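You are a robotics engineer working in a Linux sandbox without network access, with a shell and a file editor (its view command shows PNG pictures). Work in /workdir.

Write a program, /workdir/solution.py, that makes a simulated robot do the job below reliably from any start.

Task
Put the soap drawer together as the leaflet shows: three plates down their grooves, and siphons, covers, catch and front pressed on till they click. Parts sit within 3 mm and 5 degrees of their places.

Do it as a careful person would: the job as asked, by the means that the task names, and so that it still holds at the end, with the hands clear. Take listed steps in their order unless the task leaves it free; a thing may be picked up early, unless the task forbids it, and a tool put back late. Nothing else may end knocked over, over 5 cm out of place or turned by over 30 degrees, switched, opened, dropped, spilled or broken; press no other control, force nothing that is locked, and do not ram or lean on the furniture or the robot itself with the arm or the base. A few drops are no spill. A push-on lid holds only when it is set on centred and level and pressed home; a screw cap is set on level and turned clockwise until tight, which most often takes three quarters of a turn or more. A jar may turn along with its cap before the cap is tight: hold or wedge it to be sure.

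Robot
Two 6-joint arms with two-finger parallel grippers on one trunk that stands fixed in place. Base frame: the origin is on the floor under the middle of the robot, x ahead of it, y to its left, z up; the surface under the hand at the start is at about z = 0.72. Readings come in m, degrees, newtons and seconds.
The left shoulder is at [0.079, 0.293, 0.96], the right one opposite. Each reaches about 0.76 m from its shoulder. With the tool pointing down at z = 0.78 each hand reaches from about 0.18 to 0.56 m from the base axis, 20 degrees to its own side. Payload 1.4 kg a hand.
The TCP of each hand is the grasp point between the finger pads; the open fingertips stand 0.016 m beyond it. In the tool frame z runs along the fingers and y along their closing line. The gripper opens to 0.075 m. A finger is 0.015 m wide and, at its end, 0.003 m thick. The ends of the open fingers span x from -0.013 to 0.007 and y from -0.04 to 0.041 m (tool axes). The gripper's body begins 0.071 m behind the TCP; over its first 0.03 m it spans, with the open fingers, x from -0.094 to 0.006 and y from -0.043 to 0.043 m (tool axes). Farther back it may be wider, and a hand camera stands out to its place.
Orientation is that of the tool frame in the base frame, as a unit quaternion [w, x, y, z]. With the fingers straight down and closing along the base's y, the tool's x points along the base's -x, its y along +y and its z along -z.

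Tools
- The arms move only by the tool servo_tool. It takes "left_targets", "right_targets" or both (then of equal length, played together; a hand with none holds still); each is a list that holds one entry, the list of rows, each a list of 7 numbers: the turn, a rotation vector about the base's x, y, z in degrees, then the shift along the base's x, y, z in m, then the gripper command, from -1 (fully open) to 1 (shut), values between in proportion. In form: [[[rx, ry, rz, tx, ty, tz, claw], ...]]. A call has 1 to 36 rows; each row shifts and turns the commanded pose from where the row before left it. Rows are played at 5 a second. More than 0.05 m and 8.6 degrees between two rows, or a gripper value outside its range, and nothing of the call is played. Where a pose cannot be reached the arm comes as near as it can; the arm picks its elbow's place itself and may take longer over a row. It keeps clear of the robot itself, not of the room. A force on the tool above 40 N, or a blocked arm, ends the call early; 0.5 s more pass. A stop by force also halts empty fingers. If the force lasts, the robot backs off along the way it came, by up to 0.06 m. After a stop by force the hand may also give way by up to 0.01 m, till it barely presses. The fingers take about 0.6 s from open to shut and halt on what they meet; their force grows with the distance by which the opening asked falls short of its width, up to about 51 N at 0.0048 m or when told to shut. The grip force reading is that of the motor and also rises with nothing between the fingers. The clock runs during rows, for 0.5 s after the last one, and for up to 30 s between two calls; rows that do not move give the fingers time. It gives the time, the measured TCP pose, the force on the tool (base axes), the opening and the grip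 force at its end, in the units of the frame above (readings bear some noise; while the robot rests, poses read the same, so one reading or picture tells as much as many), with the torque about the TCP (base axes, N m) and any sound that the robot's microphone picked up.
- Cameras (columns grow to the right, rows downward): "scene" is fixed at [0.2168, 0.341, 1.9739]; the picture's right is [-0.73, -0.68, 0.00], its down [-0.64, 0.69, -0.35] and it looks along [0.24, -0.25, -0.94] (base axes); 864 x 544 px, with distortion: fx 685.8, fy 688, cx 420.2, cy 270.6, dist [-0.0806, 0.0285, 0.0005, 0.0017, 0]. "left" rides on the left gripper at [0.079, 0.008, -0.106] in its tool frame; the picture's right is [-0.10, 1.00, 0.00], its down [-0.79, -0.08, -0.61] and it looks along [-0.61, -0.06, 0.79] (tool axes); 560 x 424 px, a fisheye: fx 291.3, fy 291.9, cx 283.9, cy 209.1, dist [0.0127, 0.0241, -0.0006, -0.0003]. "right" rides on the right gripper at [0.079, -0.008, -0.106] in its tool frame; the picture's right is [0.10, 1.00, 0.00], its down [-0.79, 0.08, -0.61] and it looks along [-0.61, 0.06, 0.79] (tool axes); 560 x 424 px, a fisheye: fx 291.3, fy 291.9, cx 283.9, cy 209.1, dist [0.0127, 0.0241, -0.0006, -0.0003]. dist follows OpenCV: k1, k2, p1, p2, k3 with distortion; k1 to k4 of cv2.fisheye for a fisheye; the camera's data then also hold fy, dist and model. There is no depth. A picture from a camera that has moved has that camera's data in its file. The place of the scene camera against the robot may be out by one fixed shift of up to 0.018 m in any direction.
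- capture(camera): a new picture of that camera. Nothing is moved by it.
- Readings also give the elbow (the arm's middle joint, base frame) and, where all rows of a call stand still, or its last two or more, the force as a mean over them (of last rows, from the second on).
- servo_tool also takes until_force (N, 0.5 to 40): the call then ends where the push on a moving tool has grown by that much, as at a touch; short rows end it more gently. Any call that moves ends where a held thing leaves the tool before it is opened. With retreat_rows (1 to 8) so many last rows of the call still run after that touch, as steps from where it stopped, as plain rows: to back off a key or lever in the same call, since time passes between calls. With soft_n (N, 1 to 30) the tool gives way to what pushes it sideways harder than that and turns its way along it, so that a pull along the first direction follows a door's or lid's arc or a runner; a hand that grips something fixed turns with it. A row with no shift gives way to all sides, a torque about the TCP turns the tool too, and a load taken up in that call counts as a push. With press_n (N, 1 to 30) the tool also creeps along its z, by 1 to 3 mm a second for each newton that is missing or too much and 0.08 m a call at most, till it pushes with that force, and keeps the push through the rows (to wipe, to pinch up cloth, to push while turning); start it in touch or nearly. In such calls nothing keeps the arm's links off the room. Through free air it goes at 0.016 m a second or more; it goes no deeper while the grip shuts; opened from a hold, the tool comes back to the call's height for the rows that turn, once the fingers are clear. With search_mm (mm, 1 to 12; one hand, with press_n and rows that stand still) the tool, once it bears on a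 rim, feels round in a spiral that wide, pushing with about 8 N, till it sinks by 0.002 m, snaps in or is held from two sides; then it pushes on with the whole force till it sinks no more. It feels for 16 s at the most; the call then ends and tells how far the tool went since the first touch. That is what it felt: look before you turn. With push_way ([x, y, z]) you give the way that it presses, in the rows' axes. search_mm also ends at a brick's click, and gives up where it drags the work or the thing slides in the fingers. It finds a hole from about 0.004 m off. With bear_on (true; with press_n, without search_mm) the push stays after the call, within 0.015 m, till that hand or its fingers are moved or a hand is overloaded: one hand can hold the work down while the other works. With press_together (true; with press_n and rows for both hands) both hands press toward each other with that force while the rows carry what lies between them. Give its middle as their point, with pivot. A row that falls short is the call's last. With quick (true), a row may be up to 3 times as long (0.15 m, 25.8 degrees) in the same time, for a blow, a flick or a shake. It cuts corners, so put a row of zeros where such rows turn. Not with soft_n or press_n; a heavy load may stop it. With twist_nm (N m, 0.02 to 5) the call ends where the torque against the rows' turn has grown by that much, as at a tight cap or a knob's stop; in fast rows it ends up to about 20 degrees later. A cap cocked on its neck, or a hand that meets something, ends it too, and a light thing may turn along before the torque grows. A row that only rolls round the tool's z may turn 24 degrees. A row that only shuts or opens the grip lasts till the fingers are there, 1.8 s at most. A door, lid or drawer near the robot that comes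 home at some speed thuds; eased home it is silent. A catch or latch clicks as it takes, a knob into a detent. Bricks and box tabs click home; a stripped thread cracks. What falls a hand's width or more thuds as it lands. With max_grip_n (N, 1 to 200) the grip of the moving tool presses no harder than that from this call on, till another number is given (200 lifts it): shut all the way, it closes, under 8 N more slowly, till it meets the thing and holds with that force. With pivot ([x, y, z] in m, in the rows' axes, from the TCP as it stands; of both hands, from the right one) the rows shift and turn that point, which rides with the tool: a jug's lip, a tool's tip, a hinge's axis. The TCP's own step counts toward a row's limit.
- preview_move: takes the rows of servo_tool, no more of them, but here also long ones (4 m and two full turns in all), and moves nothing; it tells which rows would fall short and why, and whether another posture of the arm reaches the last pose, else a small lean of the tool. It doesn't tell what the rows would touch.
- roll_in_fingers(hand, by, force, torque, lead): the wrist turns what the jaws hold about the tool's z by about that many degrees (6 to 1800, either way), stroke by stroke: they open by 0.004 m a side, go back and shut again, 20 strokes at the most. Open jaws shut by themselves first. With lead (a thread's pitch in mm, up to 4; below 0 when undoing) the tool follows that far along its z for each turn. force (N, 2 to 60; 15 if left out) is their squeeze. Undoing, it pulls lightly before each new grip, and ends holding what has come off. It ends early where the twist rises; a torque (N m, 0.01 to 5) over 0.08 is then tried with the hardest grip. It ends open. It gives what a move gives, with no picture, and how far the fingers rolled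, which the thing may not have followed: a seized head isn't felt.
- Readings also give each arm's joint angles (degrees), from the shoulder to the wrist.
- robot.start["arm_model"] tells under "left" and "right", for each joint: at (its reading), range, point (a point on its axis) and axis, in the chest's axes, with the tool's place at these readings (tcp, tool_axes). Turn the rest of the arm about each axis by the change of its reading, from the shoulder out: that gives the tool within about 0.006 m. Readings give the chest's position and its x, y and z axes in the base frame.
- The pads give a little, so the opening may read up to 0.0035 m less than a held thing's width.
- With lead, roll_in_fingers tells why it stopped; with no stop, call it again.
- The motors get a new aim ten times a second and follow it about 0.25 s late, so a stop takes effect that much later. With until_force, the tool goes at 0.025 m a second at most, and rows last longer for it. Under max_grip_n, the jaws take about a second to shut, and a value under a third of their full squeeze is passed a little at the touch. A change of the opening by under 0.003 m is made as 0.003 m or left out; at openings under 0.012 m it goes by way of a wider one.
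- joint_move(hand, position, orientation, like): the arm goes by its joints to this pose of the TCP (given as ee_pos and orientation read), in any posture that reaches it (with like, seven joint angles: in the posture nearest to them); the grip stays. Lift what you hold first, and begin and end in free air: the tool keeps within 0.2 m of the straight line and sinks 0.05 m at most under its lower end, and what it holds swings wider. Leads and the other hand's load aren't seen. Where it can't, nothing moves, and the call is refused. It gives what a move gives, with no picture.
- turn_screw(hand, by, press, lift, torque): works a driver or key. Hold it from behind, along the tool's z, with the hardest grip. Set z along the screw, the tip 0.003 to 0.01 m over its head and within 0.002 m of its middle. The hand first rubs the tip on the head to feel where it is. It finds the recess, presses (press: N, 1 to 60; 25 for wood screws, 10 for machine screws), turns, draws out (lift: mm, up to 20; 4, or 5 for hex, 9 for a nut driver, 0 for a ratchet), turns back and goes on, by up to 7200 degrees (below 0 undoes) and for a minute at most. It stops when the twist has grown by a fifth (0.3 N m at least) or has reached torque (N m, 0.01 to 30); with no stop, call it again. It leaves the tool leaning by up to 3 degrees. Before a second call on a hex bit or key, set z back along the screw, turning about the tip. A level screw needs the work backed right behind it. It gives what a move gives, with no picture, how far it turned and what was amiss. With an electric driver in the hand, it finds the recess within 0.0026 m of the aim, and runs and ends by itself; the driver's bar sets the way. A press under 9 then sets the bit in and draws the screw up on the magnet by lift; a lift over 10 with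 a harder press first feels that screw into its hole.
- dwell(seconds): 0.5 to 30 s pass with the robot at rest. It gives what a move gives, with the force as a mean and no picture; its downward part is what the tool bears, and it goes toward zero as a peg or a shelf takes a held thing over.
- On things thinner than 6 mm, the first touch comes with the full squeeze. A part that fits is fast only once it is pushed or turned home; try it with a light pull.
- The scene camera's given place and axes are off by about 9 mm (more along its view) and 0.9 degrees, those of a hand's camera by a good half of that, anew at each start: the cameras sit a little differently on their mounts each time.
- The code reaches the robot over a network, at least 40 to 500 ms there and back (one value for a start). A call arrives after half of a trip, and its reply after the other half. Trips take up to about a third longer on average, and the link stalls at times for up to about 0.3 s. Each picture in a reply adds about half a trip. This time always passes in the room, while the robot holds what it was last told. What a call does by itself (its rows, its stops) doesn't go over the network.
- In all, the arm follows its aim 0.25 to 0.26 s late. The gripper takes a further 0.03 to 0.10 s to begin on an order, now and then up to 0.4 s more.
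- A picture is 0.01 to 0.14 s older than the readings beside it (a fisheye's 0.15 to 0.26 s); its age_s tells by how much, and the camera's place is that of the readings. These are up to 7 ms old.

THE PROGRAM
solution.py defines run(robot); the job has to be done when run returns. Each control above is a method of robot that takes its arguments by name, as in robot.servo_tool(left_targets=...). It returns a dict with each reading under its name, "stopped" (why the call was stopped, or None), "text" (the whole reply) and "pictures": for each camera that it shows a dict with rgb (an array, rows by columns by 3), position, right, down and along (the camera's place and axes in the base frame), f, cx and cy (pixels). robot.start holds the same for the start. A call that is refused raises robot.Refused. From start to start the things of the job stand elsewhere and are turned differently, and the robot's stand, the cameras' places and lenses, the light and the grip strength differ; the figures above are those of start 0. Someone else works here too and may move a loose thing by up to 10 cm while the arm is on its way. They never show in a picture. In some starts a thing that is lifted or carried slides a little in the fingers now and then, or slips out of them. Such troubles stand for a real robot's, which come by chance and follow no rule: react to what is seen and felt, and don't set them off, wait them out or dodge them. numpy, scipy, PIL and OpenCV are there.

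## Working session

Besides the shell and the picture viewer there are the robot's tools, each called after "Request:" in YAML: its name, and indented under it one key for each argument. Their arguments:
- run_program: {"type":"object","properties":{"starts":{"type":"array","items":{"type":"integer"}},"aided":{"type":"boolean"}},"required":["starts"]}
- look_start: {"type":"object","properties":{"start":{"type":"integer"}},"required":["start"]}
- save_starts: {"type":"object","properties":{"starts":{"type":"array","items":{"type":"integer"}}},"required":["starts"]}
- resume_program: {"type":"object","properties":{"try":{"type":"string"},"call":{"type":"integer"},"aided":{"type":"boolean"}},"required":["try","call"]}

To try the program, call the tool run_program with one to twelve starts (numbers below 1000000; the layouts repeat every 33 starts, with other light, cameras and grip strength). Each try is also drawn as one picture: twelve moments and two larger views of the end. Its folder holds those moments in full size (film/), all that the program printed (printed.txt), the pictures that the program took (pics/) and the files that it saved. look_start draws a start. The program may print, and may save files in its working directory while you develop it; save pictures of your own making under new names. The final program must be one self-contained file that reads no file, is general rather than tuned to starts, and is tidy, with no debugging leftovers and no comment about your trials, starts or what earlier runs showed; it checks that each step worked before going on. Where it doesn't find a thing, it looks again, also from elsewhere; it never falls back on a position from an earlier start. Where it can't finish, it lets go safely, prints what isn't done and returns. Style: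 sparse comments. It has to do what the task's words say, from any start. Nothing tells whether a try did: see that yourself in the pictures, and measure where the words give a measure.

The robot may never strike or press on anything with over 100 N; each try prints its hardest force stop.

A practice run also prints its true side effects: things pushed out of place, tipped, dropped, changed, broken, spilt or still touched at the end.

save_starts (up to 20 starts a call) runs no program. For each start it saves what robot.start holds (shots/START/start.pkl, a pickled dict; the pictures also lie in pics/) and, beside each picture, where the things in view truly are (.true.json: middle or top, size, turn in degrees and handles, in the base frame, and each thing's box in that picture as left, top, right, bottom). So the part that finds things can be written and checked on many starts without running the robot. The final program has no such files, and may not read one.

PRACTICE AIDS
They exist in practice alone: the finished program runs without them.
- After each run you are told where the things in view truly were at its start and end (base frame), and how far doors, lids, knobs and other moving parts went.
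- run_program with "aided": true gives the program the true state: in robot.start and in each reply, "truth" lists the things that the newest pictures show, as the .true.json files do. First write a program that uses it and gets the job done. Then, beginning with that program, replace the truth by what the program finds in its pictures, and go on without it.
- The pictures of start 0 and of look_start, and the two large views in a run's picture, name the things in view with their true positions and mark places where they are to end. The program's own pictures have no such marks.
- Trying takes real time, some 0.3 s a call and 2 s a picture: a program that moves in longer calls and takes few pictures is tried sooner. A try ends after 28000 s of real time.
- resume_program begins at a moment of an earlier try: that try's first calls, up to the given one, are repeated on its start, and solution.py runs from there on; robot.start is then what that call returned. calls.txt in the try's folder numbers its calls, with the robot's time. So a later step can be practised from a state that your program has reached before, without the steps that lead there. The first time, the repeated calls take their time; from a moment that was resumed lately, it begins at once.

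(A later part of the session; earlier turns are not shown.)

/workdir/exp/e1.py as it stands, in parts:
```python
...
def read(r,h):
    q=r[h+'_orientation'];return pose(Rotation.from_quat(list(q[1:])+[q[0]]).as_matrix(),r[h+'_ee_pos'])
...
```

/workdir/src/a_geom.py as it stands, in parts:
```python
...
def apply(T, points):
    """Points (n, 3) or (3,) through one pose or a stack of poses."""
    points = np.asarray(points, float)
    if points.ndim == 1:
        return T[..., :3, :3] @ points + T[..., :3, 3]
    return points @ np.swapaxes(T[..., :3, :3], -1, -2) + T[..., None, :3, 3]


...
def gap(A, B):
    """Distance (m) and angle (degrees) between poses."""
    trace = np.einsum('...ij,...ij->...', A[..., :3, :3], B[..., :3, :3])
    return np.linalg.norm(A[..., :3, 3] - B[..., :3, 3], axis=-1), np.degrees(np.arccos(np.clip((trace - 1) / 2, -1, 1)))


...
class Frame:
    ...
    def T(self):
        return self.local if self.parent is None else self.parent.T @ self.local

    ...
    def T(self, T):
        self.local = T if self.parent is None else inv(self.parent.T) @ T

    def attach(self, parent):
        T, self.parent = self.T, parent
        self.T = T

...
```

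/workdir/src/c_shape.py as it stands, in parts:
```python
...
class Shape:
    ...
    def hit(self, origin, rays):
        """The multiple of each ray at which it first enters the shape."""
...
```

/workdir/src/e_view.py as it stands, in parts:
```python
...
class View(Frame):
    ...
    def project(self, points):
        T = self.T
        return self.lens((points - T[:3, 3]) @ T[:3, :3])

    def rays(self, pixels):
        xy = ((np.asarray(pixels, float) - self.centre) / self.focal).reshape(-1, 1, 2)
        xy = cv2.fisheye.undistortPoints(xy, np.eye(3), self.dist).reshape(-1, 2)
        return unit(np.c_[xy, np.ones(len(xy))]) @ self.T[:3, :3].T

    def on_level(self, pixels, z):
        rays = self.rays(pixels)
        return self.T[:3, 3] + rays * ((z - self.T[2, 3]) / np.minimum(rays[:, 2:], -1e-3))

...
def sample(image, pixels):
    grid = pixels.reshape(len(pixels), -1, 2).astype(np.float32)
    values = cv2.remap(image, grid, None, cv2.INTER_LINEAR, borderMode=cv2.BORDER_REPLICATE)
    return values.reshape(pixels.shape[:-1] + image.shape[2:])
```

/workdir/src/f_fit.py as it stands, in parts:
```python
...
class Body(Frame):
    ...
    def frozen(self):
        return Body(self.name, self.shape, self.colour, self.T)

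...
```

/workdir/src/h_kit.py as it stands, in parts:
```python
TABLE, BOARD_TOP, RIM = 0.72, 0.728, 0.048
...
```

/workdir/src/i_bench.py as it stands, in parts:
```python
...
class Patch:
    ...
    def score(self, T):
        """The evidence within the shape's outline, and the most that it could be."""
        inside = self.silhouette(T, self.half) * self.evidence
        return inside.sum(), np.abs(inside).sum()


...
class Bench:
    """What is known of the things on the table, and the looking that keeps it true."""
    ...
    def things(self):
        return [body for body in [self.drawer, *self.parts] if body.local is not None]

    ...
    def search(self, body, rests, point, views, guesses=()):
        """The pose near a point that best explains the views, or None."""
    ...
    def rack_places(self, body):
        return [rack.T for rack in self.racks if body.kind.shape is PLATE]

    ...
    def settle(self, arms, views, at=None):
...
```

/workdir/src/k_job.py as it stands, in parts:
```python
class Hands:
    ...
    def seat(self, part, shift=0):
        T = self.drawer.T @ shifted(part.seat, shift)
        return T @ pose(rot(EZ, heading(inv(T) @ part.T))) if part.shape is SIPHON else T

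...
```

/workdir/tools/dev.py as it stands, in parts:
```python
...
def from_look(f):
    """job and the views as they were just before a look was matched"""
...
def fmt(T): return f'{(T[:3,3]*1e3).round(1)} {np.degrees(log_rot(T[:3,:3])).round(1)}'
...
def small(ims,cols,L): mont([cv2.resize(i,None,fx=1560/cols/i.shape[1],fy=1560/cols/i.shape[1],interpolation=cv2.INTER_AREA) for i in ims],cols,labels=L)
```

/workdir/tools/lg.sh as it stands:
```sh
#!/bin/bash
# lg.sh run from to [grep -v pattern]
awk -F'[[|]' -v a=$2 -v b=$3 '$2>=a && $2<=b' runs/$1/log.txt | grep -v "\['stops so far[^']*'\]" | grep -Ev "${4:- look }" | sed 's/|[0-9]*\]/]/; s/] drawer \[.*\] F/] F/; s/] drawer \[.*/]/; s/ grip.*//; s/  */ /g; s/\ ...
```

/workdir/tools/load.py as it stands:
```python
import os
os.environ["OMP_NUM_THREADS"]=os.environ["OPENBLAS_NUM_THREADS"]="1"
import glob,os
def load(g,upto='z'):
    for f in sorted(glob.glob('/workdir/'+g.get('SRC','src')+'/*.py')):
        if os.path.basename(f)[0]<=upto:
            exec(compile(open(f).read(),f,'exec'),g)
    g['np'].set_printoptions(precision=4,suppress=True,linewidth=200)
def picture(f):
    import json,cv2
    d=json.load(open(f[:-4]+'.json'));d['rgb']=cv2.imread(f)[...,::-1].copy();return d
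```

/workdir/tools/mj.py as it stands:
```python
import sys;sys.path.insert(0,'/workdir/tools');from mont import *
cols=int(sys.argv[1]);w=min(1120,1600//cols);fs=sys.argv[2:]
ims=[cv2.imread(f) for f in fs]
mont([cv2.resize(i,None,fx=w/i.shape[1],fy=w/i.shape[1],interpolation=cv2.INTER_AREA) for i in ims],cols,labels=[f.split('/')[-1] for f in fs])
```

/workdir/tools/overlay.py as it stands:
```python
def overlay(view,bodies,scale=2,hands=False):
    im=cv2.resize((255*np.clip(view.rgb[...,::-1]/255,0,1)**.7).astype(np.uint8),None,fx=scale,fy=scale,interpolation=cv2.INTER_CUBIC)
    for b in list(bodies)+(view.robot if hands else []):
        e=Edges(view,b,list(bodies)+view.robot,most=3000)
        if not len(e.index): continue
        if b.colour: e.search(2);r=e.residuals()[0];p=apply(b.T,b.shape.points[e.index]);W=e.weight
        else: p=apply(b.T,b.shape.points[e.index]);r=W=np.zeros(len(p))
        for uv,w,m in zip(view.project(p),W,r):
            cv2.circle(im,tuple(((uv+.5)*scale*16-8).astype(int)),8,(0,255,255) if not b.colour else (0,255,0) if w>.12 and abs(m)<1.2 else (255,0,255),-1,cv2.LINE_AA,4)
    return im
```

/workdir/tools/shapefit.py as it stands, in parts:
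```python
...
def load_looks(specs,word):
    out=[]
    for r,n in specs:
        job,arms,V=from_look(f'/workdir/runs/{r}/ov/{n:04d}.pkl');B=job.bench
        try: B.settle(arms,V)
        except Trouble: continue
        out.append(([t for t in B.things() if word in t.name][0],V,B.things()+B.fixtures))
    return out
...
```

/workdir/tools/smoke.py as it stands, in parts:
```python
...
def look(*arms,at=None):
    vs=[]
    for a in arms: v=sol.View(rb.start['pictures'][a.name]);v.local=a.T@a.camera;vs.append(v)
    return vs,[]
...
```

```bash
cd /workdir && W=150 tools/lg.sh 027_start301 310 390 'set_opening|contest|> rest' | sed -E 's/(boar|draw|siph|cove|catc|fron|gate|comb):[0-9.]+\/[0-9]+ //g' | cut -c1-170 | head -40; echo; W=150 tools/lg.sh 027_start302 372 420 'set_opening|contest|> rest' | sed -E 's/(boar|draw|siph|cove|catc|fron|gate|comb):[0-9.]+\/[0-9]+ //g' | cut -c1-170 | head -30
```

```text
[311] look right moved [-0. -0.1 -0.1] [0.2 -0.2 0.1] divi:0.71/125 0.2s
[311] > put_down grey divider
[315] look right moved [0.2 -1.2 0.3] [-0. -0. -0.2] divi:0.80/127 0.2s
[323] look right moved [-0.8 1.6 0.4] [-0.1 0.1 0.] divi:0.62/143 0.2s
[323] LAY end
[323] > find
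[329] look left moved [1.3 -0.2 0.8] [-0.4 0. -0.3] 
[329] look right moved [0.3 -0.4 -0.1] [0.2 0.3 -0.1] cove:0.86/35
[329] locate grey divider [735.1 290.5 726.5] [-157.6 -2.6 -81.2]
[331] > inspect grey divider
[334] look left moved [-1.6 -1.7 -1.1] [-0.8 0. -0.4] divi:0.00/121 ['grey divider
[337] look left moved [-2.5 1.1 -0.6] [0.2 0.3 0.] divi:0.00/64 ['grey divider'] 0.1s
[337] TROUBLE the grey divider has left its place
[337] > recover
[337] > find
[342] look left moved [1.3 0.4 1.] [-0.3 -0. -0.] co
[342] look right moved [-0. -0.4 -0.2] [-0. -0.1 -0.] cove:0.79/36
[342] locate grey divider [490.1 101.4 732.7] [-75.6 61.4 70.1]
[344] > inspect grey divider
[347] look left moved [0. -0.5 -0.2] [-0.4 -0.1 -0.3] divi:0.54/104 
[350] look left moved [-1.5 -1.6 0.6] [-0.4 0.1 -0.2] divi:0.11/74 ['grey divider
[350] offset [127.5 -220.1 3.5] [-55.4 -83.7 -80.8]
[350] plan left w44 at[32.1 39.9 22.4] z[-0.01, -0.44, -0.9] xz0.44 room19 | right w28 at[-4. 0. 63.9] z[0.07, 0.53, -0.84] xz-0.49 room23 | right w28
[350] > pick grey divider
[354] look left moved [-0.8 0.4 -0.6] [0.8 0.1 -0.1] divi:0.00/42 ['grey divider']
[354] TROUBLE the grey divider is not where it should be
[354] > recover
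[354] > find
[360] look left moved [0.8 0.1 0.8] [-0.3 -0. -0.] c
[360] look right moved [-0.3 0. 0.4] [0.1 0.1 -0.] c
[360] locate grey divider [436.5 136.4 725.3] [126.6 -0.2 127.4]
[362] > inspect grey divider
[365] look left moved [-0.4 -1.1 0.5] [-0.1 -0.2 0.] divi:0.75/28 c
[368] look left moved [-0.9 -1.3 0.4] [-0.4 0. -0.] divi:0.00/29 cove
[368] TROUBLE the grey divider has left its place
[368] > recover
[368] > find
[373] look left moved [0.4 0.3 -0.3] [-0.2 -0.2 -0.] cove:0.78/263
[373] look right moved [-0. 0. 0.4] [-0.1 0. 0.] cov
[373] locate grey divider [478.2 99.9 731.2] [-72.6 66.5 74.5]

[374] look right moved [6.8 -6.3 0.4] [-0.1 0. 0.7] divi:0.80/125 0.2s
[382] look right moved [1. -0.6 -0.5] [0.3 0.1 0.3] divi:0.43/143 0.5s
[382] LAY end
[382] > find
[389] look left moved [3.7 -4.7 0.4] [-0.3 0.2 0.7] 
[389] look right moved [6.6 -4.2 -0.2] [0.1 -0.1 0.4] cove:0.67/36
[389] locate grey divider [739.1 340.3 727.1] [-3.7 -90. 0.2]
[391] > inspect grey divider
[394] look left moved [-0.5 1. 0.4] [0.1 -0.5 0.7] divi:0.02/121 ['grey divider'] 0.7s
[397] look left moved [0.1 -1.3 0.2] [-0.4 -0.2 0.6] divi:0.03/146 ['grey divider'] 0.3s
[397] TROUBLE the grey divider has left its place
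[397] > recover
[397] > find
[402] look left moved [2.8 -3.9 0.3] [-0.2 -0.1 0.6] 
[402] look right moved [1.1 -1.1 0.7] [0.1 0.1 0.1] 
[402] locate grey divider False
[407] look left moved [4.3 -4. -0.6] [-0. -0.2 0.8] 0.3s
[410] look left moved [3.7 -3.9 1.6] [0.3 0. 0.2] cove:
[410] locate grey divider [490.4 579.9 723.3] [97.5 47.2 -98.3]
[411] > inspect grey divider
[414] look left moved [-0.4 -0.7 -0.5] [0. -0.1 -0.] divi:0.00/180 ['grey divider'] 0.7s
[417] look left moved [0.2 -2.1 2.4] [-1.2 0.3 0.] divi:0.00/188 ['grey divider'] 1.3s
[417] TROUBLE the grey divider has left its place
[417] > recover
[417] > find
```

```bash
cd /workdir && python3 tools/mj.py 2 runs/027_start301/ov/0329_right.jpg runs/027_start301/ov/0329_left.jpg runs/027_start302/ov/0389_right.jpg runs/027_start302/ov/0382_right.jpg
```

```text
(no output)
```

View /workdir/tmp/a.png

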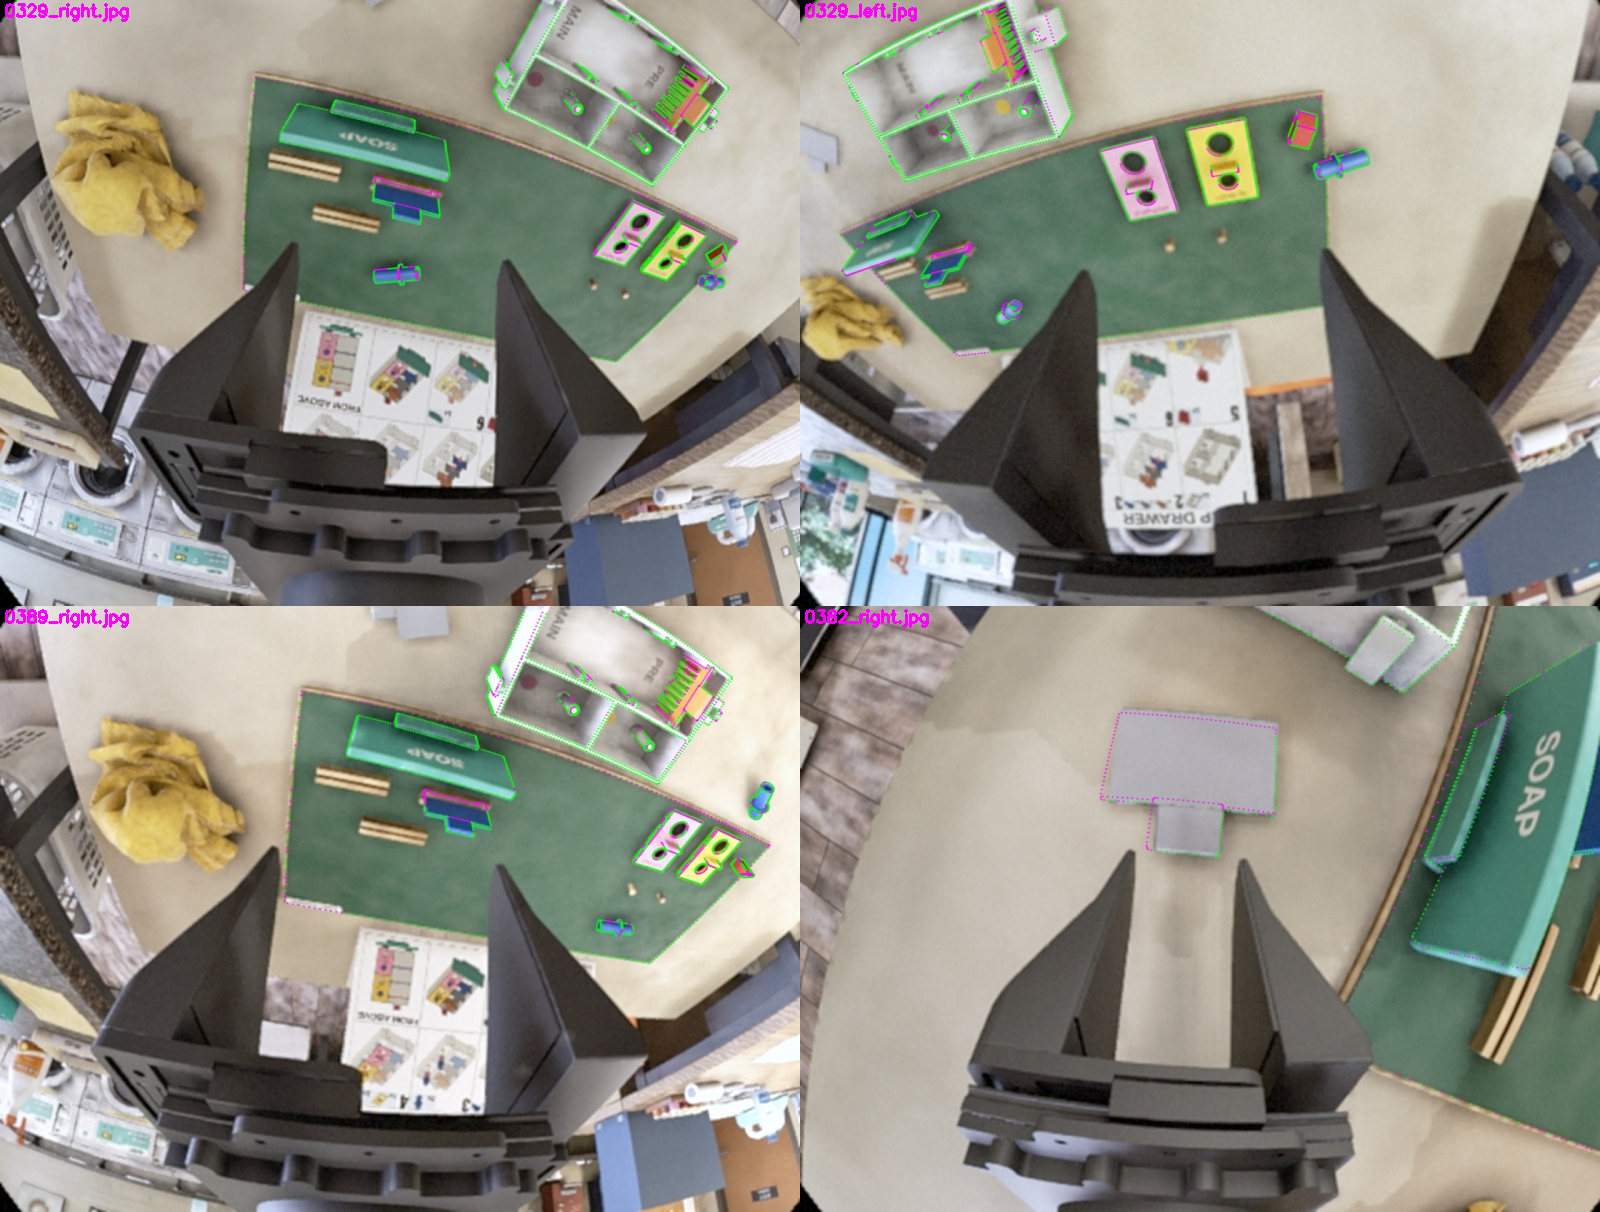

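```bash
cd /workdir && cat tools/lg.sh; F='s/(draw|siph|cove|catc|fron|gate|divi):[0-9.]+\/[0-9]+ //g'; W=400 tools/lg.sh 027_start302 140 290 'contest|> rest|offset' | sed -E "$F" | cut -c1-125 | head -70
```

```text
#!/bin/bash
# lg.sh run from to [grep -v pattern]
awk -F'[[|]' -v a=$2 -v b=$3 '$2>=a && $2<=b' runs/$1/log.txt | grep -v "\['stops so far[^']*'\]" | grep -Ev "${4:- look }" | sed 's/|[0-9]*\]/]/; s/] drawer \[.*\] F/] F/; s/] drawer \[.*/]/; s/ grip.*//; s/  */ /g; s/\[ /[/g; s/ \]/]/g' | cut -c1-${W:-200}
[142] look right moved [1.1 1.1 0.1] [0.4 -0.3 -0.1] boar:0.54/147 ['orange lint comb'] 0.6s
[145] look right moved [1.8 0.8 0.7] [0.3 -0. 0.] boar:0.62/105 ['orange lint comb'] 0.3s
[145] locate orange lint comb [311.3 -206.7 721.7] [59.1 -73.3 61.9]
[146] > inspect orange lint comb
[146] set_opening right 75.0 -> 75.0
[149] look right moved [-0.8 0.4 -0.1] [-0.1 -0. -0.3] boar:0.50/76 comb:0.88/469 0.6s
[152] look right moved [-0.5 2.1 0.9] [-0.3 0.2 0.1] boar:0.37/89 comb:0.77/565 0.5s
[152] plan right w28 at[-29.7 0. 65.2] z[0.15, 0.65, -0.74] xz0.67 room33 | right w28 at[-29.7 0. 65.2] z[0.05, 0.71, -0.71] 
[152] > pick orange lint comb
[153] set_opening right 35.6 -> 36.0
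[156] look right moved [-1.3 0.3 -0.8] [-0.1 -0.3 0.] boar:0.54/39 comb:0.94/433 0.4s
[159] look right moved [0.2 -0.6 -1.] [0.1 -0.1 -0.3] boar:0.79/34 comb:0.89/461 0.3s
[162] look right moved [0.3 0.3 -0.2] [-0.1 -0. -0.1] boar:0.74/34 comb:0.91/445 0.4s
[163] set_opening right 0.0 -> 0.0
[164] set_opening right 35.6 -> 36.0
[164] TROUBLE the right hand has no hold on the orange lint comb
[164] > recover
[165] > find
[165] > inspect orange lint comb
[166] set_opening right 75.0 -> 75.0
[169] look right moved [0.4 2.6 0.7] [0.1 0.1 0.1] boar:0.65/46 comb:0.40/578 0.4s
[172] look right moved [-1.8 -0.1 0.6] [-0.1 -0.1 -0.4] boar:0.69/102 comb:0.75/561 0.7s
[172] TROUBLE the orange lint comb has left its place
[172] > recover
[172] > find
[172] set_opening left 75.0 -> 75.0
[173] set_opening right 75.0 -> 75.0
[177] look left moved [0.5 1.5 0.6] [-0.3 -0.1 0.] boar:0.79/196 1.0s
[177] look right moved [0.6 0.2 -0.3] [0.4 0. -0.] boar:0.66/226 1.0s
[177] locate orange lint comb False
[182] look left moved [-0.3 1.3 -0.1] [0.1 -0. 0.3] boar:0.67/95 0.5s
[185] look left moved [-0.6 1.4 0.4] [-0.2 0.4 -0.1] boar:0.66/103 0.3s
[185] locate orange lint comb False
[189] look left moved [1.1 -0.2 0.4] [-0.2 -0.2 0.1] boar:0.71/182 0.5s
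[192] look left moved [-1. -1.2 -0.1] [0.2 -0.1 -0.1] boar:0.88/109 0.2s
[192] locate orange lint comb False
[196] look left moved [0.8 1.9 0.3] [0.2 0. 0.1] boar:0.85/127 0.2s
[199] look left moved [-1.8 -0.4 0.5] [0.2 -0. -0.2] boar:0.95/138 0.3s
[199] locate orange lint comb False
[203] look left moved [0.2 -1.4 -0.4] [-0.4 -0.3 -0.1] boar:0.64/177 0.4s
[206] look left moved [-0.4 -4.2 2.4] [-0.2 -0.1 -0.3] boar:0.63/190 0.3s
[206] locate orange lint comb False
[210] look right moved [0.9 -2.1 -0.5] [-0.2 -0.1 -0.1] boar:0.66/128 2.1s
[213] look right moved [-0.1 -0.8 -0.7] [-0.5 -0.1 -0.] boar:0.71/154 0.4s
[213] locate orange lint comb False
[217] look right moved [1.7 0.8 0.] [0.3 -0.2 0.] boar:0.68/135 0.3s
[220] look right moved [0.4 1.1 -2.4] [0.1 0.1 -0.] boar:0.67/152 0.3s
[220] locate orange lint comb [304.7 -204.3 718.3] [67.3 64.5 -76.2]
[221] > inspect orange lint comb
[221] set_opening right 75.0 -> 75.0
[224] look right moved [1.1 0.4 0.8] [0. -0.2 -0.1] boar:0.36/115 comb:0.55/535 0.4s
[227] look right moved [-0.9 0.8 -0.1] [0.1 -0. 0.1] boar:0.44/80 comb:0.61/507 0.3s
[227] plan right w28 at[-29.7 0. 65.2] z[0.14, 0.66, -0.74] xz0.68 room34 | right w28 at[-29.7 0. 65.2] z[0.04, 0.71, -0.71] 
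[227] > pick orange lint comb
[228] set_opening right 43.6 -> 44.0
[231] look right moved [-1.2 0.1 -0.6] [0.1 0.1 0.3] boar:0.56/39 comb:0.94/433 0.2s
[234] look right moved [-0.1 -0.4 -0.2] [-0.1 -0. -0.4] boar:0.74/34 comb:0.89/454 0.3s
[235] set_opening right 0.0 -> 0.0
[236] set_opening right 35.6 -> 36.0
[236] TROUBLE the right hand has no hold on the orange lint comb
[236] > recover
[237] > find
[237] > inspect orange lint comb
[238] set_opening right 75.0 -> 75.0
[241] look right moved [-0.7 2.1 0.6] [-0.3 -0.3 -0.2] boar:0.74/43 comb:0.72/532 0.3s
[244] look right moved [-0.5 1.6 1.1] [-0. 0. -0.1] boar:0.68/72 comb:0.73/561 0.3s
[244] plan right w44 at[-32.5 -20.1 22.4] z[-0.68, 0.14, -0.72] xz0.69 room14 | left w28 at[4.9 0. 63.3] z[0.0, -0.81, -0.59]
[244] > pick orange lint comb
[245] set_opening right 52.0 -> 52.0
[248] look right moved [1.8 -0.1 -0.2] [-0.2 -0.1 -0.1] boar:0.90/21 comb:0.83/448 0.3s
```

```bash
cd /workdir && F='s/(boar|siph|cove|comb|gate|divi):[0-9.]+\/[0-9]+ //g'; W=400 tools/lg.sh 027_start303 1046 1075 'contest|> rest' | sed -E "$F" | cut -c1-230 | head -24; echo;  W=400 tools/lg.sh 027_start305 890 902 'contest' | sed -E "$F" | cut -c1-260 | head
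```

```text
[1047] look left moved [-0.9 -0.2 -0.2] [0. -0. -0.1] draw:0.92/192 catc:0.77/93 1.1s
[1047] look right moved [-0.8 0.1 -0.1] [0. -0. -0.1] draw:0.75/230 catc:0.70/71 1.1s
[1047] offset [0. 0.3 7.] [0.1 0.5 -0.2] F[-1.3 0.3 0.8]
[1051] look left moved [0.8 0.5 0.5] [-0.1 0. 0.1] draw:0.90/189 catc:0.72/72 1.2s
[1051] look right moved [0. -0.1 -0.1] [0. 0. -0.1] draw:0.72/227 catc:0.64/56 1.2s
[1051] offset [-0.1 -0.1 1.1] [0.4 -0.1 0.3] F[0.3 1.5 3.8]
[1051] sink True
[1051] > press left red catch
[1052] push [-0. -0. -5.] F[-0.9 2.9 11.9] 
[1053] push [-0. -0. -10.] F[1. 5. 19.8] 
[1054] push [-0. -0. -15.] F[0.4 3.6 19.7] 
[1055] push [-0. -0. -20.] F[0.6 4.7 25.1] 
[1056] push [-0. -0. -25.] F[0.6 1.7 24.5] 
[1057] push [-0. -0. -30.] F[1.6 0.9 28.4] 
[1058] push [-0. -0. -35.] F[-0.4 4.2 33.8] 
[1059] servo_tool ['stopped in row 3 (left hand): the force on the tool passed its limit at 42 N (the readings are from after the stop); the commanded pose is now the measured one']
[1059] push [-0. -0. -40.] F[0.2 1.9 10.1] 
[1061] set_opening left 26.0 -> 26.2
[1065] look left moved [-1.8 -1. -0.2] [0. 0.2 -0.2] draw:0.87/137 catc:0.78/156 0.7s
[1065] look right moved [-0.3 0.3 -0.1] [-0. -0. -0.] draw:0.78/223 catc:0.82/108 0.7s
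[1065] offset [0. 0.1 0.9] [-0.2 0.1 0.4]
[1065] > press_anew red catch
[1067] set_opening right 34.9 -> 34.7
[1069] set_opening left 75.0 -> 75.1

[893] set_opening right 61.9 -> 61.9
[896] look right moved [0.5 -2.1 -1.5] [-0.1 0.2 0.2] catc:0.96/97 0.3s
[896] LAY end
[896] > find
[897] set_opening left 75.0 -> 75.0
[899] set_opening right 75.0 -> 74.8
[900] servo_tool ['right hand out of reach, approached as far as the arm can: row 4 (row 4: the arm would meet the other arm; short by 0.003 m and 0.0 degrees)']
[900] TROUBLE the right arm was stopped on its way
[900] > recover
[900] > find
```

```bash
cd /workdir && cat > tools/skims.py <<'E'
import glob,re,sys
for f in sorted(glob.glob(f'/workdir/runs/{sys.argv[1]}_*/log.txt')):
    L=open(f).read().split('\n');laid=False
    for i,l in enumerate(L):
        if 'LAY end' in l: laid=True
        elif 'LAY' in l: laid=False
        if laid and re.search('> pick (orange|grey|blue l)',l):
            p=L[i-1].split(' | ')[0].split('plan')[1];n=len(L[i-1].split(' | '))
            r=next((x for x in L[i:] if re.search(r'set_opening \w+ 0.0|TROUBLE',x)))
            print(f.split('/')[-2][-3:],l.split('|')[0][1:],l.split()[-1],re.sub(' +',' ',p),n,r.split('] ')[1][-14:])
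E
python3 tools/skims.py 027;  F='s/(draw|siph|cove|catc|gate|divi):[0-9.]+\/[0-9]+ //g'; W=400 tools/lg.sh 027_start302 262 376 'contest|> rest|offset|set_open|> find' | sed -E "$F" | grep -E "look right|TROUB|>" | cut -c1-110 | awk 'NR%2==0 || /\] >/' | head -40
```

```text
301 194 comb  right w28 at[13.9 0. 56.8] z[-0.01, 0.11, -0.99] xz0.10 room31 4 ht 0.0 -> 27.0
301 350 divider  left w44 at[32.1 39.9 22.4] z[-0.01, -0.44, -0.9] xz0.44 room19 3 e it should be
302 152 comb  right w28 at[-29.7 0. 65.2] z[0.15, 0.65, -0.74] xz0.67 room33 2 ght 0.0 -> 0.0
302 227 comb  right w28 at[-29.7 0. 65.2] z[0.14, 0.66, -0.74] xz0.68 room34 2 ght 0.0 -> 0.0
302 244 comb  right w44 at[-32.5 -20.1 22.4] z[-0.68, 0.14, -0.72] xz0.69 room14 3 ght 0.0 -> 0.0
302 270 comb  right w28 at[-29.7 0. 65.2] z[0.14, 0.67, -0.73] xz0.69 room35 4 ght 0.0 -> 0.0
302 291 comb  right w44 at[-15.6 28.2 22. ] z[0.15, -0.02, -0.99] xz-0.15 room41 3 ht 0.0 -> 42.9
303 108 comb  right w28 at[-14. 0. 58.6] z[-0.09, 0.22, -0.97] xz0.24 room12 4 ht 0.0 -> 26.9
303 259 divider  right w44 at[ 15.4 -33.6 22. ] z[0.02, -0.07, -1.0] xz-0.07 room39 4 ght 0.0 -> 0.0
303 279 divider  right w28 at[-15.5 0. 48.1] z[0.27, -0.4, -0.88] xz-0.48 room37 4 ht 0.0 -> 26.9
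303 426 gate  right w28 at[-13.7 0. 55. ] z[0.0, -0.0, -1.0] xz-0.00 room7 4 ht 0.0 -> 26.9
304 118 comb  left w28 at[-14.8 0. 62. ] z[-0.16, -0.45, -0.88] xz-0.47 room23 4 ft 0.0 -> 26.9
304 247 divider  left w28 at[14.7 0. 53.2] z[-0.02, -0.16, -0.99] xz0.16 room21 4 ft 0.0 -> 26.9
304 366 gate  left w44 at[-14.5 -35.4 22. ] z[0.03, -0.22, -0.97] xz0.22 room18 4 ft 0.0 -> 43.0
305 146 comb  right w28 at[13.7 0. 55. ] z[-0.01, -0.01, -1.0] xz0.01 room38 4 ht 0.0 -> 27.0
305 269 divider  left w28 at[-14.7 0. 58.6] z[0.2, -0.1, -0.98] xz-0.22 room36 4 ft 0.0 -> 27.1
305 381 gate  right w28 at[-0.7 0. 62. ] z[0.16, 0.0, -0.99] xz-0.16 room32 2 ht 0.0 -> 27.0
306 108 comb  right w28 at[-29.7 0. 65.2] z[-0.1, 0.68, -0.73] xz0.69 room41 2 ght 0.0 -> 0.0
306 136 comb  right w28 at[-29.7 0. 65.2] z[-0.1, 0.68, -0.73] xz0.68 room42 4 ght 0.0 -> 0.0
306 156 comb  right w28 at[-14.9 0. 51.4] z[0.03, -0.27, -0.96] xz-0.27 room25 4 ht 0.0 -> 26.6
306 288 divider  right w28 at[13.9 0. 56.8] z[-0.01, -0.01, -1.0] xz0.00 room49 4 ht 0.0 -> 27.0
306 427 gate  right w28 at[29.7 0. 65.2] z[-0.08, 0.69, -0.72] xz0.70 room42 4 ght 0.0 -> 0.0
306 457 gate  right w28 at[29.7 0. 65.2] z[-0.09, 0.67, -0.74] xz0.68 room43 4 ght 0.0 -> 0.0
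306 477 gate  right w28 at[14.7 0. 53.2] z[0.03, -0.15, -0.99] xz0.16 room39 4 ht 0.0 -> 27.0
[262] > recover
[263] > inspect orange lint comb
[267] look right moved [-0.8 0.1 0.4] [0.1 0. -0.1] boar:0.48/77 comb:0.77/528 fron:0.69/218 0.4s
[270] > pick orange lint comb
[278] look right moved [0.1 0.2 -0.1] [-0.1 -0. -0.1] boar:0.56/39 comb:0.94/432 fron:0.82/134 0.2s
[283] TROUBLE the right hand has no hold on the orange lint comb
[283] > recover
[284] > inspect orange lint comb
[291] look right moved [-1. 0.4 1.] [0.1 0.1 0.1] boar:0.64/72 comb:0.74/559 fron:0.88/213 0.3s
[291] > pick orange lint comb
[295] look right moved [-0.4 0. 0.5] [0.1 0.1 -0.1] boar:0.74/70 comb:0.80/565 fron:0.76/168 0.3s
[302] look right moved [-0.2 -0.3 -0.1] [-0.1 0.1 -0.1] boar:0.78/69 comb:0.91/552 fron:0.82/170 0.3s
[302] > hand_over orange lint comb
[305] look right moved [-1.3 -0.6 -1.3] [0. 0.5 0.1] boar:0.67/79 comb:0.98/391 fron:0.70/80 ['blue liquid gat
[315] look right moved [0. -0.3 -0.4] [0.1 -0. 0.] boar:0.69/71 comb:0.97/372 fron:0.83/70 0.4s
[325] look right moved [-0.3 -0.1 -1.] [-0.1 -0.1 0.] boar:0.67/94 comb:0.57/390 fron:0.91/305 0.5s
[325] > insert orange lint comb
[331] look right moved [1.8 -2.5 -1.2] [-0.2 0.2 0.1] boar:0.59/73 comb:0.77/408 fron:1.00/205 0.8s
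[339] look right moved [0.2 -0. 0.1] [0. 0. 0.] boar:0.49/53 comb:0.82/398 fron:0.99/205 0.8s
[347] look right moved [-0. 0. 0.] [0. -0. -0.] boar:0.75/48 comb:0.96/364 fron:0.97/205 0.7s
[353] > inspect grey divider
[360] look right moved [-0.5 -0.3 -0.2] [0.2 0.1 -0.] boar:0.73/118 comb:0.50/115 fron:0.80/275 0.4s
[360] > pick grey divider
[364] look right moved [0.2 1.3 0.5] [0.2 -0.1 0.4] boar:0.54/122 fron:0.89/200 0.2s
[371] look right moved [11.8 -3.9 3.] [-0.4 -0.8 1.3] boar:0.79/96 fron:0.93/83 0.2s
[371] > put_down grey divider
[374] look right moved [6.8 -6.3 0.4] [-0.1 0. 0.7] boar:0.48/62 fron:0.83/245 0.2s
```

```bash
cd /workdir && F='s/(draw|siph|cove|catc|comb):[0-9.]+\/[0-9]+ //g'; W=400 tools/lg.sh 027_start302 360 371 '> rest|offset|> find' | sed -E "$F" | cut -c1-220 | tail -12; python3 tools/mj.py 3 runs/027_start302/ov/036[47]_right.jpg runs/027_start302/ov/0371_right.jpg
```

```text
[360] look right moved [-0.5 -0.3 -0.2] [0.2 0.1 -0.] boar:0.73/118 divi:0.30/96 gate:0.98/51 fron:0.80/275 0.4s
[360] plan right w28 at[-4. 0. 63.9] z[0.51, -0.01, -0.86] xz-0.51 room66 | left w3 at[0. 33.5 4.5] z[0.33, -0.87, -0.36] xz-0.86 room39 | right w28 at[-15.1 0. 49.7] z[0.26, 0.65, -0.71] xz0.02 room51 | right w28 at[-15
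[360] plan right w28 at[-0.7 0. 62.] z[0.14, -0.0, -0.99] xz-0.14 room37 | left w3 at[0. 34.8 9.3] z[0.1, -0.65, -0.75] xz0.51 room44 | right w28 at[6.3 0. 61.9] z[0.24, 0.65, -0.72] xz-0.34 room59 | right w28 at[6.3 0. 
[360] plan right w28 at[-4.9 0. 63.3] z[0.62, -0.01, -0.79] xz-0.62 room57 | right w28 at[-4.9 0. 63.3] z[-0.21, 0.54, -0.81] xz0.58 room46
[360] LAY grey divider [307.8 -172. 721.5] [43.2 63.7 -58.4]
[360] > pick grey divider
[361] set_opening right 43.6 -> 43.8
[364] look right moved [0.2 1.3 0.5] [0.2 -0.1 0.4] boar:0.54/122 divi:0.87/125 gate:0.95/100 fron:0.89/200 0.2s
[367] look right moved [-0. 0.2 0.1] [-0.1 0.1 0.] boar:0.68/85 divi:0.62/120 gate:0.78/86 fron:0.94/144 0.2s
[368] set_opening right 0.0 -> 27.0
[371] look right moved [11.8 -3.9 3.] [-0.4 -0.8 1.3] boar:0.79/96 divi:0.83/162 gate:0.83/115 fron:0.93/83 0.2s
[371] > put_down grey divider
```

View /workdir/tmp/a.png

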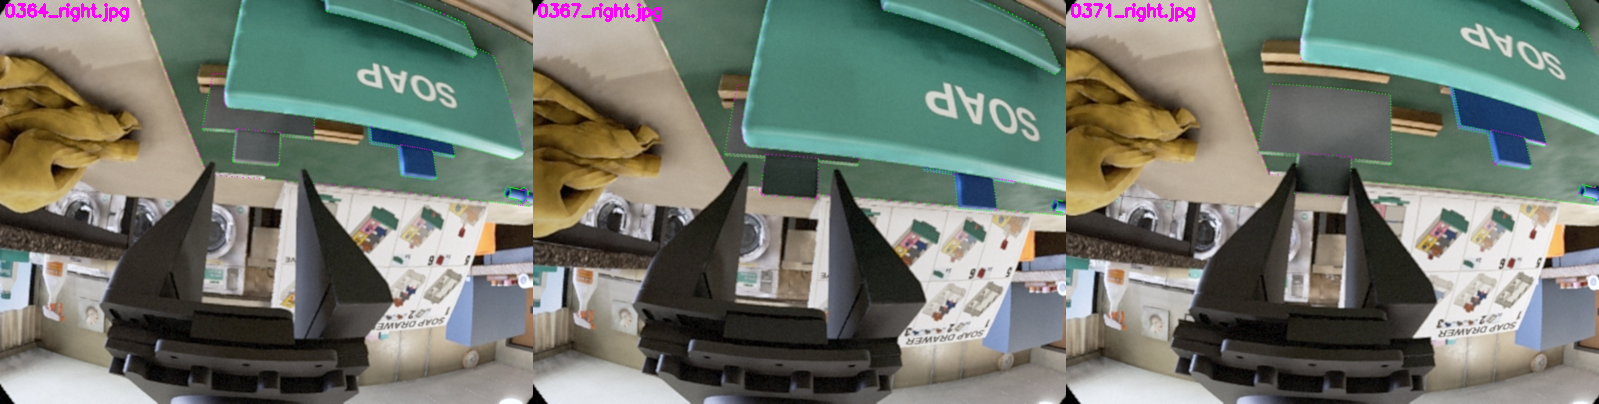

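```bash
cd /workdir/tools && python3 - <<'E'
import glob,re,numpy as np
for f in sorted(glob.glob('/workdir/runs/01[579]_*/log.txt')+glob.glob('/workdir/runs/02[67]_*/log.txt')):
    step='';out=[]
    for l in open(f):
        if '] > ' in l and 'rest' not in l: step=l.split('> ')[1].strip()
        m=re.search(r'^\[(\d+)\S* look (\w+) moved \[([^]]*)\]',l)
        if m and int(m[1])>60 and step.startswith('pick'):
            d=np.linalg.norm(list(map(float,m[3].split())))
            if d>7: out.append(f'{m[1]} {step} {d:.0f}')
    if out: print(f.split('/')[-2],out[:4])
E
cat > t1.py <<'E'
from dev import *
import re
# colour of the divider, the drawer and the table
for f in sorted(glob.glob('/workdir/runs/019_*/log.txt')+glob.glob('/workdir/runs/02[67]_*/log.txt')):
    ns=[int(m[1]) for l in open(f) for m in [re.search(r'^\[(\d+)\S* look.*divi:0.[789]\d/\d\d\d',l)] if m];ns=ns[::len(ns)//5+1]
    C=dict(div=[],dra=[],tab=[])
    for n in ns:
        job,arms,V=from_look(f.replace('log.txt',f'ov/{n:04d}.pkl'));B=job.bench
        for v in V:
            px=np.mgrid[4:556:3,4:420:3].reshape(2,-1).T;r=v.rays(px);e=v.T[:3,3];bodies=[B.parts[1],B.drawer]+[b for b in B.things() if b not in (B.parts[1],B.drawer)]+v.robot+[B.slab]+B.surroundings+B.stand
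            H=np.array([b.hit(e,r) for b in bodies]);k=np.where(np.isinf(H.min(0)),-1,H.argmin(0));p=v.on_level(px,TABLE);k[(k==-1)&~((p[:,0]>.2)&(p[:,0]<.7)&(abs(p[:,1])<.5))]=99
            for name,i in (('div',0),('dra',1),('tab',-1)):
                m=cv2.erode(np.uint8(k==i).reshape(184,-1),np.ones((5,5))).ravel()>0
                if m.any(): C[name].append(sample(v.rgb,px[m]))
    s=f.split('/')[-2][1:].replace('_start',':')
    for name,c in C.items():
        if not c: continue
        c=np.vstack(c);b=np.percentile(c[:,2]/(c[:,0]+1),[5,50,95]);g=np.median(c[:,1]/(c[:,0]+1))
        s+=f' | {name} B/R {b[0]:.2f} {b[1]:.2f} {b[2]:.2f} G/R {g:.2f} v {np.percentile(c.max(1),5):.0f}-{np.percentile(c.max(1),95):.0f}'
    print(s,flush=True)
E
OMP_NUM_THREADS=1 python3 t1.py
```

```text
015_start43 ['172 pick blue liquid gate 8']
017_start21 ['161 pick blue liquid gate 9']
017_start23 ['197 pick back siphon 15']
027_start302 ['254 pick orange lint comb 10', '371 pick grey divider 13']
19:62 | div B/R 0.74 1.11 1.25 G/R 1.00 v 44-141 | dra B/R 0.65 0.95 1.08 G/R 0.97 v 42-206 | tab B/R 0.77 0.88 0.95 G/R 0.96 v 135-194
19:63 | div B/R 0.89 1.05 1.08 G/R 0.98 v 66-178 | dra B/R 0.73 0.90 1.01 G/R 0.95 v 40-224 | tab B/R 0.68 0.77 0.88 G/R 0.90 v 87-206
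19:64 | div B/R 0.90 1.06 1.13 G/R 0.96 v 43-105 | dra B/R 0.76 0.92 0.99 G/R 0.94 v 34-207 | tab B/R 0.72 0.77 0.87 G/R 0.90 v 128-207
19:65 | div B/R 0.61 0.95 1.21 G/R 0.98 v 45-123 | dra B/R 0.80 0.95 1.07 G/R 0.96 v 46-187 | tab B/R 0.66 0.81 0.91 G/R 0.93 v 79-192
19:67 | div B/R 0.84 1.06 1.24 G/R 0.97 v 32-122 | dra B/R 0.76 0.89 1.00 G/R 0.91 v 33-182 | tab B/R 0.69 0.75 0.86 G/R 0.86 v 103-207
19:68 | div B/R 0.73 0.96 1.33 G/R 0.93 v 33-146 | dra B/R 0.72 0.88 1.08 G/R 0.89 v 29-177 | tab B/R 0.70 0.77 0.88 G/R 0.87 v 104-190
19:69 | div B/R 0.80 1.01 1.19 G/R 0.95 v 44-123 | dra B/R 0.74 0.92 1.01 G/R 0.93 v 32-187 | tab B/R 0.71 0.78 0.85 G/R 0.88 v 109-180
19:75 | div B/R 0.75 1.01 1.26 G/R 0.99 v 46-153 | dra B/R 0.80 0.94 1.11 G/R 0.97 v 42-188 | tab B/R 0.74 0.82 0.93 G/R 0.95 v 109-196
19:77 | div B/R 1.04 1.10 1.13 G/R 1.02 v 83-160 | dra B/R 0.79 0.98 1.08 G/R 1.00 v 64-247 | tab B/R 0.81 0.91 0.97 G/R 0.99 v 168-228
19:88 | div B/R 0.92 1.07 1.20 G/R 1.01 v 47-113 | dra B/R 0.80 0.95 1.05 G/R 0.98 v 34-195 | tab B/R 0.77 0.85 0.94 G/R 0.97 v 122-195
26:10267 | div B/R 0.98 1.18 1.23 G/R 0.99 v 80-139 | dra B/R 0.81 0.93 1.04 G/R 0.95 v 37-217 | tab B/R 0.74 0.79 0.88 G/R 0.91 v 123-206
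26:113 | div B/R 1.03 1.12 1.15 G/R 1.01 v 73-132 | dra B/R 0.78 0.96 1.11 G/R 0.99 v 49-214 | tab B/R 0.74 0.88 1.02 G/R 0.99 v 132-203
26:132 | div B/R 0.86 1.04 1.27 G/R 0.99 v 34-131 | dra B/R 0.78 0.93 1.03 G/R 0.94 v 43-166 | tab B/R 0.69 0.78 0.87 G/R 0.90 v 84-176
26:200 | div B/R 0.88 1.06 1.27 G/R 0.98 v 37-135 | dra B/R 0.77 0.93 1.03 G/R 0.95 v 33-204 | tab B/R 0.74 0.82 0.91 G/R 0.93 v 127-210
26:204 | div B/R 0.92 1.03 1.16 G/R 0.96 v 40-117 | dra B/R 0.76 0.90 0.99 G/R 0.94 v 33-199 | tab B/R 0.73 0.80 0.86 G/R 0.92 v 142-210
26:206 | div B/R 0.85 1.07 1.36 G/R 0.97 v 33-114 | dra B/R 0.79 0.90 1.06 G/R 0.91 v 28-175 | tab B/R 0.71 0.77 0.86 G/R 0.87 v 107-182
26:217 | div B/R 0.91 1.13 1.28 G/R 0.97 v 40-114 | dra B/R 0.73 0.92 1.03 G/R 0.93 v 30-174 | tab B/R 0.75 0.82 0.89 G/R 0.92 v 132-197
26:222 | div B/R 0.70 0.99 1.41 G/R 0.96 v 29-152 | dra B/R 0.72 0.92 1.11 G/R 0.91 v 31-175 | tab B/R 0.72 0.82 0.92 G/R 0.90 v 97-187
26:240 | div B/R 0.62 0.98 1.18 G/R 0.92 v 25-127 | dra B/R 0.71 0.90 1.06 G/R 0.91 v 29-167 | tab B/R 0.72 0.78 0.88 G/R 0.88 v 91-168
26:60272 | div B/R 0.99 1.18 1.21 G/R 1.04 v 72-143 | dra B/R 0.84 0.99 1.16 G/R 1.00 v 57-236 | tab B/R 0.77 0.91 1.06 G/R 1.00 v 134-221
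27:301 | div B/R 0.82 1.04 1.06 G/R 1.00 v 48-181 | dra B/R 0.89 0.97 1.05 G/R 0.98 v 65-210 | tab B/R 0.75 0.85 0.92 G/R 0.95 v 136-193
27:302 | div B/R 0.57 0.96 1.04 G/R 1.00 v 45-136 | dra B/R 0.77 0.90 1.06 G/R 0.95 v 51-221 | tab B/R 0.73 0.82 0.96 G/R 0.93 v 134-202
27:303 | div B/R 0.91 1.04 1.36 G/R 1.02 v 30-143 | dra B/R 0.81 0.92 1.08 G/R 0.94 v 30-170 | tab B/R 0.74 0.81 0.91 G/R 0.91 v 92-205
27:304 | div B/R 0.93 1.02 1.16 G/R 0.96 v 33-194 | dra B/R 0.73 0.92 1.02 G/R 0.93 v 19-174 | tab B/R 0.74 0.79 0.86 G/R 0.90 v 110-195
27:305 | div B/R 0.86 1.00 1.16 G/R 0.93 v 37-129 | dra B/R 0.76 0.90 0.99 G/R 0.92 v 35-194 | tab B/R 0.72 0.78 0.87 G/R 0.89 v 118-202
27:306 | div B/R 0.87 1.03 1.11 G/R 0.95 v 40-128 | dra B/R 0.76 0.94 1.09 G/R 0.95 v 37-206 | tab B/R 0.75 0.82 0.88 G/R 0.91 v 102-168
```

```bash
cd /workdir/tools && cat > insp.py <<'E'
"""insp.py run:call1,call2:partword ... re-run the search of an inspection, print candidates"""
from dev import *
def views_of(r,calls):
    VV=[]
    for n in calls:
        job,arms,V=from_look(f'/workdir/runs/{r}/ov/{n:04d}.pkl');job.bench.settle(arms,V)
        for v in V: v.attach(None);v.robot=[b.frozen() for b in v.robot]
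        VV+=V
    return job,VV
G=Bench.search.__globals__;_m=G['match'];C=[]
def m(groups,*a):
    r=_m(groups,*a);f=sys._getframe(1).f_locals
    if 'trial' in f: t=f['trial'];C.append((r.share,r.due,*np.sum([q.score(t.T) for q in f['patches']],0),t.T,t.middle))
    return r
G['match']=m
if __name__=='__main__':
  ims=[]
  for a in sys.argv[1:]:
    r,calls,w=a.split(':');job,V=views_of(r,list(map(int,calls.split(','))));B=job.bench;C.clear()
    p=[t for t in B.things() if w in t.name][0]
    guesses=[T for T in (p.T,job.seat(p),*B.rack_places(p)) if gap(T,p.T)[0]<.02]
    f=B.search(p,p.kind.rests,p.middle,V,guesses)
    for s,d,sc,mo,T,mid in C[:1]+sorted(C[1:],key=lambda c:-c[0])[:3]: print('  ',(mid*1e3).round(1),T[:3,2].round(2),T[:3,0].round(2),f'share {s:.2f}/{d} {sc:.0f}/{mo:.0f}')
    print(a,f and (round(f[0]),fmt(f.T)))
    if f: p.local=f.T
    for v in V:
        im=np.pad(overlay(v,[p],scale=3),((300,300),(300,300),(0,0)));c=((v.project(p.middle)+.5)*3).astype(int)+300;ims.append(im[c[1]-300:c[1]+300,c[0]-300:c[0]+300])
        print('   hsv',cv2.cvtColor(sample(v.rgb,v.project(apply(p.T,np.array([[0,0,.055],[0,0,.038]]))))[None],cv2.COLOR_RGB2HSV).round(2).tolist()[0][0])
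  small(ims,4,None)
E
OMP_NUM_THREADS=1 python3 insp.py 027_start301:143,146:comb 027_start302:169,172:comb 027_start302:224,227:comb 027_start303:256,259:divi
```

```text
   [ 297.1 -246.8  722.6] [ 0.23 -0.97  0.03] [ 0.   -0.03 -1.  ] share 0.52/1078 -110/451
   [ 293.6 -246.8  720.1] [ 0.21 -0.97  0.08] [ 0.05 -0.08 -1.  ] share 0.56/1060 -12/369
   [ 293.7 -246.8  720.1] [ 0.21 -0.97  0.09] [-0.05  0.08  1.  ] share 0.55/1060 -13/370
   [ 290.  -249.9  723.6] [ 0.96  0.28 -0.04] [-0.02  0.19  0.98] share 0.12/1012 -213/491
027_start301:143,146:comb None
   hsv [28.670000076293945, 0.5199999809265137, 216.38999938964844]
   hsv [25.440000534057617, 0.6399999856948853, 203.6300048828125]
   [ 303.2 -236.3  719.6] [-0.2  -0.98  0.03] [ 0.03 -0.04 -1.  ] share 0.47/1100 150/701
   [ 303.6 -236.1  718.1] [-0.21 -0.98  0.04] [ 0.06 -0.05 -1.  ] share 0.46/1108 150/694
   [ 303.7 -236.1  717.8] [-0.21 -0.98  0.04] [-0.07  0.05  1.  ] share 0.46/1107 152/690
   [ 300.3 -229.7  720.6] [-0.49  0.86  0.14] [ 0.05 -0.13  0.99] share 0.16/1065 1/663
027_start302:169,172:comb None
   hsv [16.09000015258789, 0.28999999165534973, 217.4199981689453]
   hsv [28.260000228881836, 0.7400000095367432, 226.44000244140625]
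   [ 297.1 -235.5  720.5] [-0.22 -0.97  0.1 ] [ 0.04 -0.11 -0.99] share 0.40/1062 296/611
   [ 303.7 -237.1  722.6] [-0.2  -0.98  0.04] [0.   0.05 1.  ] share 0.79/1057 438/588
   [ 303.7 -237.1  722.6] [-0.2  -0.98  0.04] [-0.   -0.05 -1.  ] share 0.79/1057 438/588
   [ 306.9 -234.9  720.6] [ 0.97 -0.22  0.05] [-0.02  0.11  0.99] share 0.16/993 226/605
027_start302:224,227:comb (1399, '[ 310.  -205.8  721.1] [ 58.9 -72.5  62.2]')
   hsv [28.530000686645508, 0.6399999856948853, 235.02999877929688]
   hsv [26.469999313354492, 0.7300000190734863, 211.72000122070312]
   [ 293.5 -145.2  733.5] [-0.61  0.79  0.01] [-0.01  0.   -1.  ] share 0.10/304 -594/623
   [ 331.3 -202.5  724.4] [ 0.78  0.63 -0.02] [ 0.14 -0.14  0.98] share 0.42/154 155/262
   [ 331.3 -202.5  724.3] [ 0.78  0.63 -0.02] [-0.14  0.14 -0.98] share 0.42/154 155/263
   [ 318.6 -187.6  717.6] [-0.58  0.81 -0.1 ] [-0.13  0.04  0.99] share 0.39/194 98/359
027_start303:256,259:divi (311, '[ 306.5 -222.7  725.1] [-105.6  -26.3  -96.4]')
   hsv [272.0799865722656, 0.05999999865889549, 148.08999633789062]
   hsv [243.13999938964844, 0.07999999821186066, 148.50999450683594]
```

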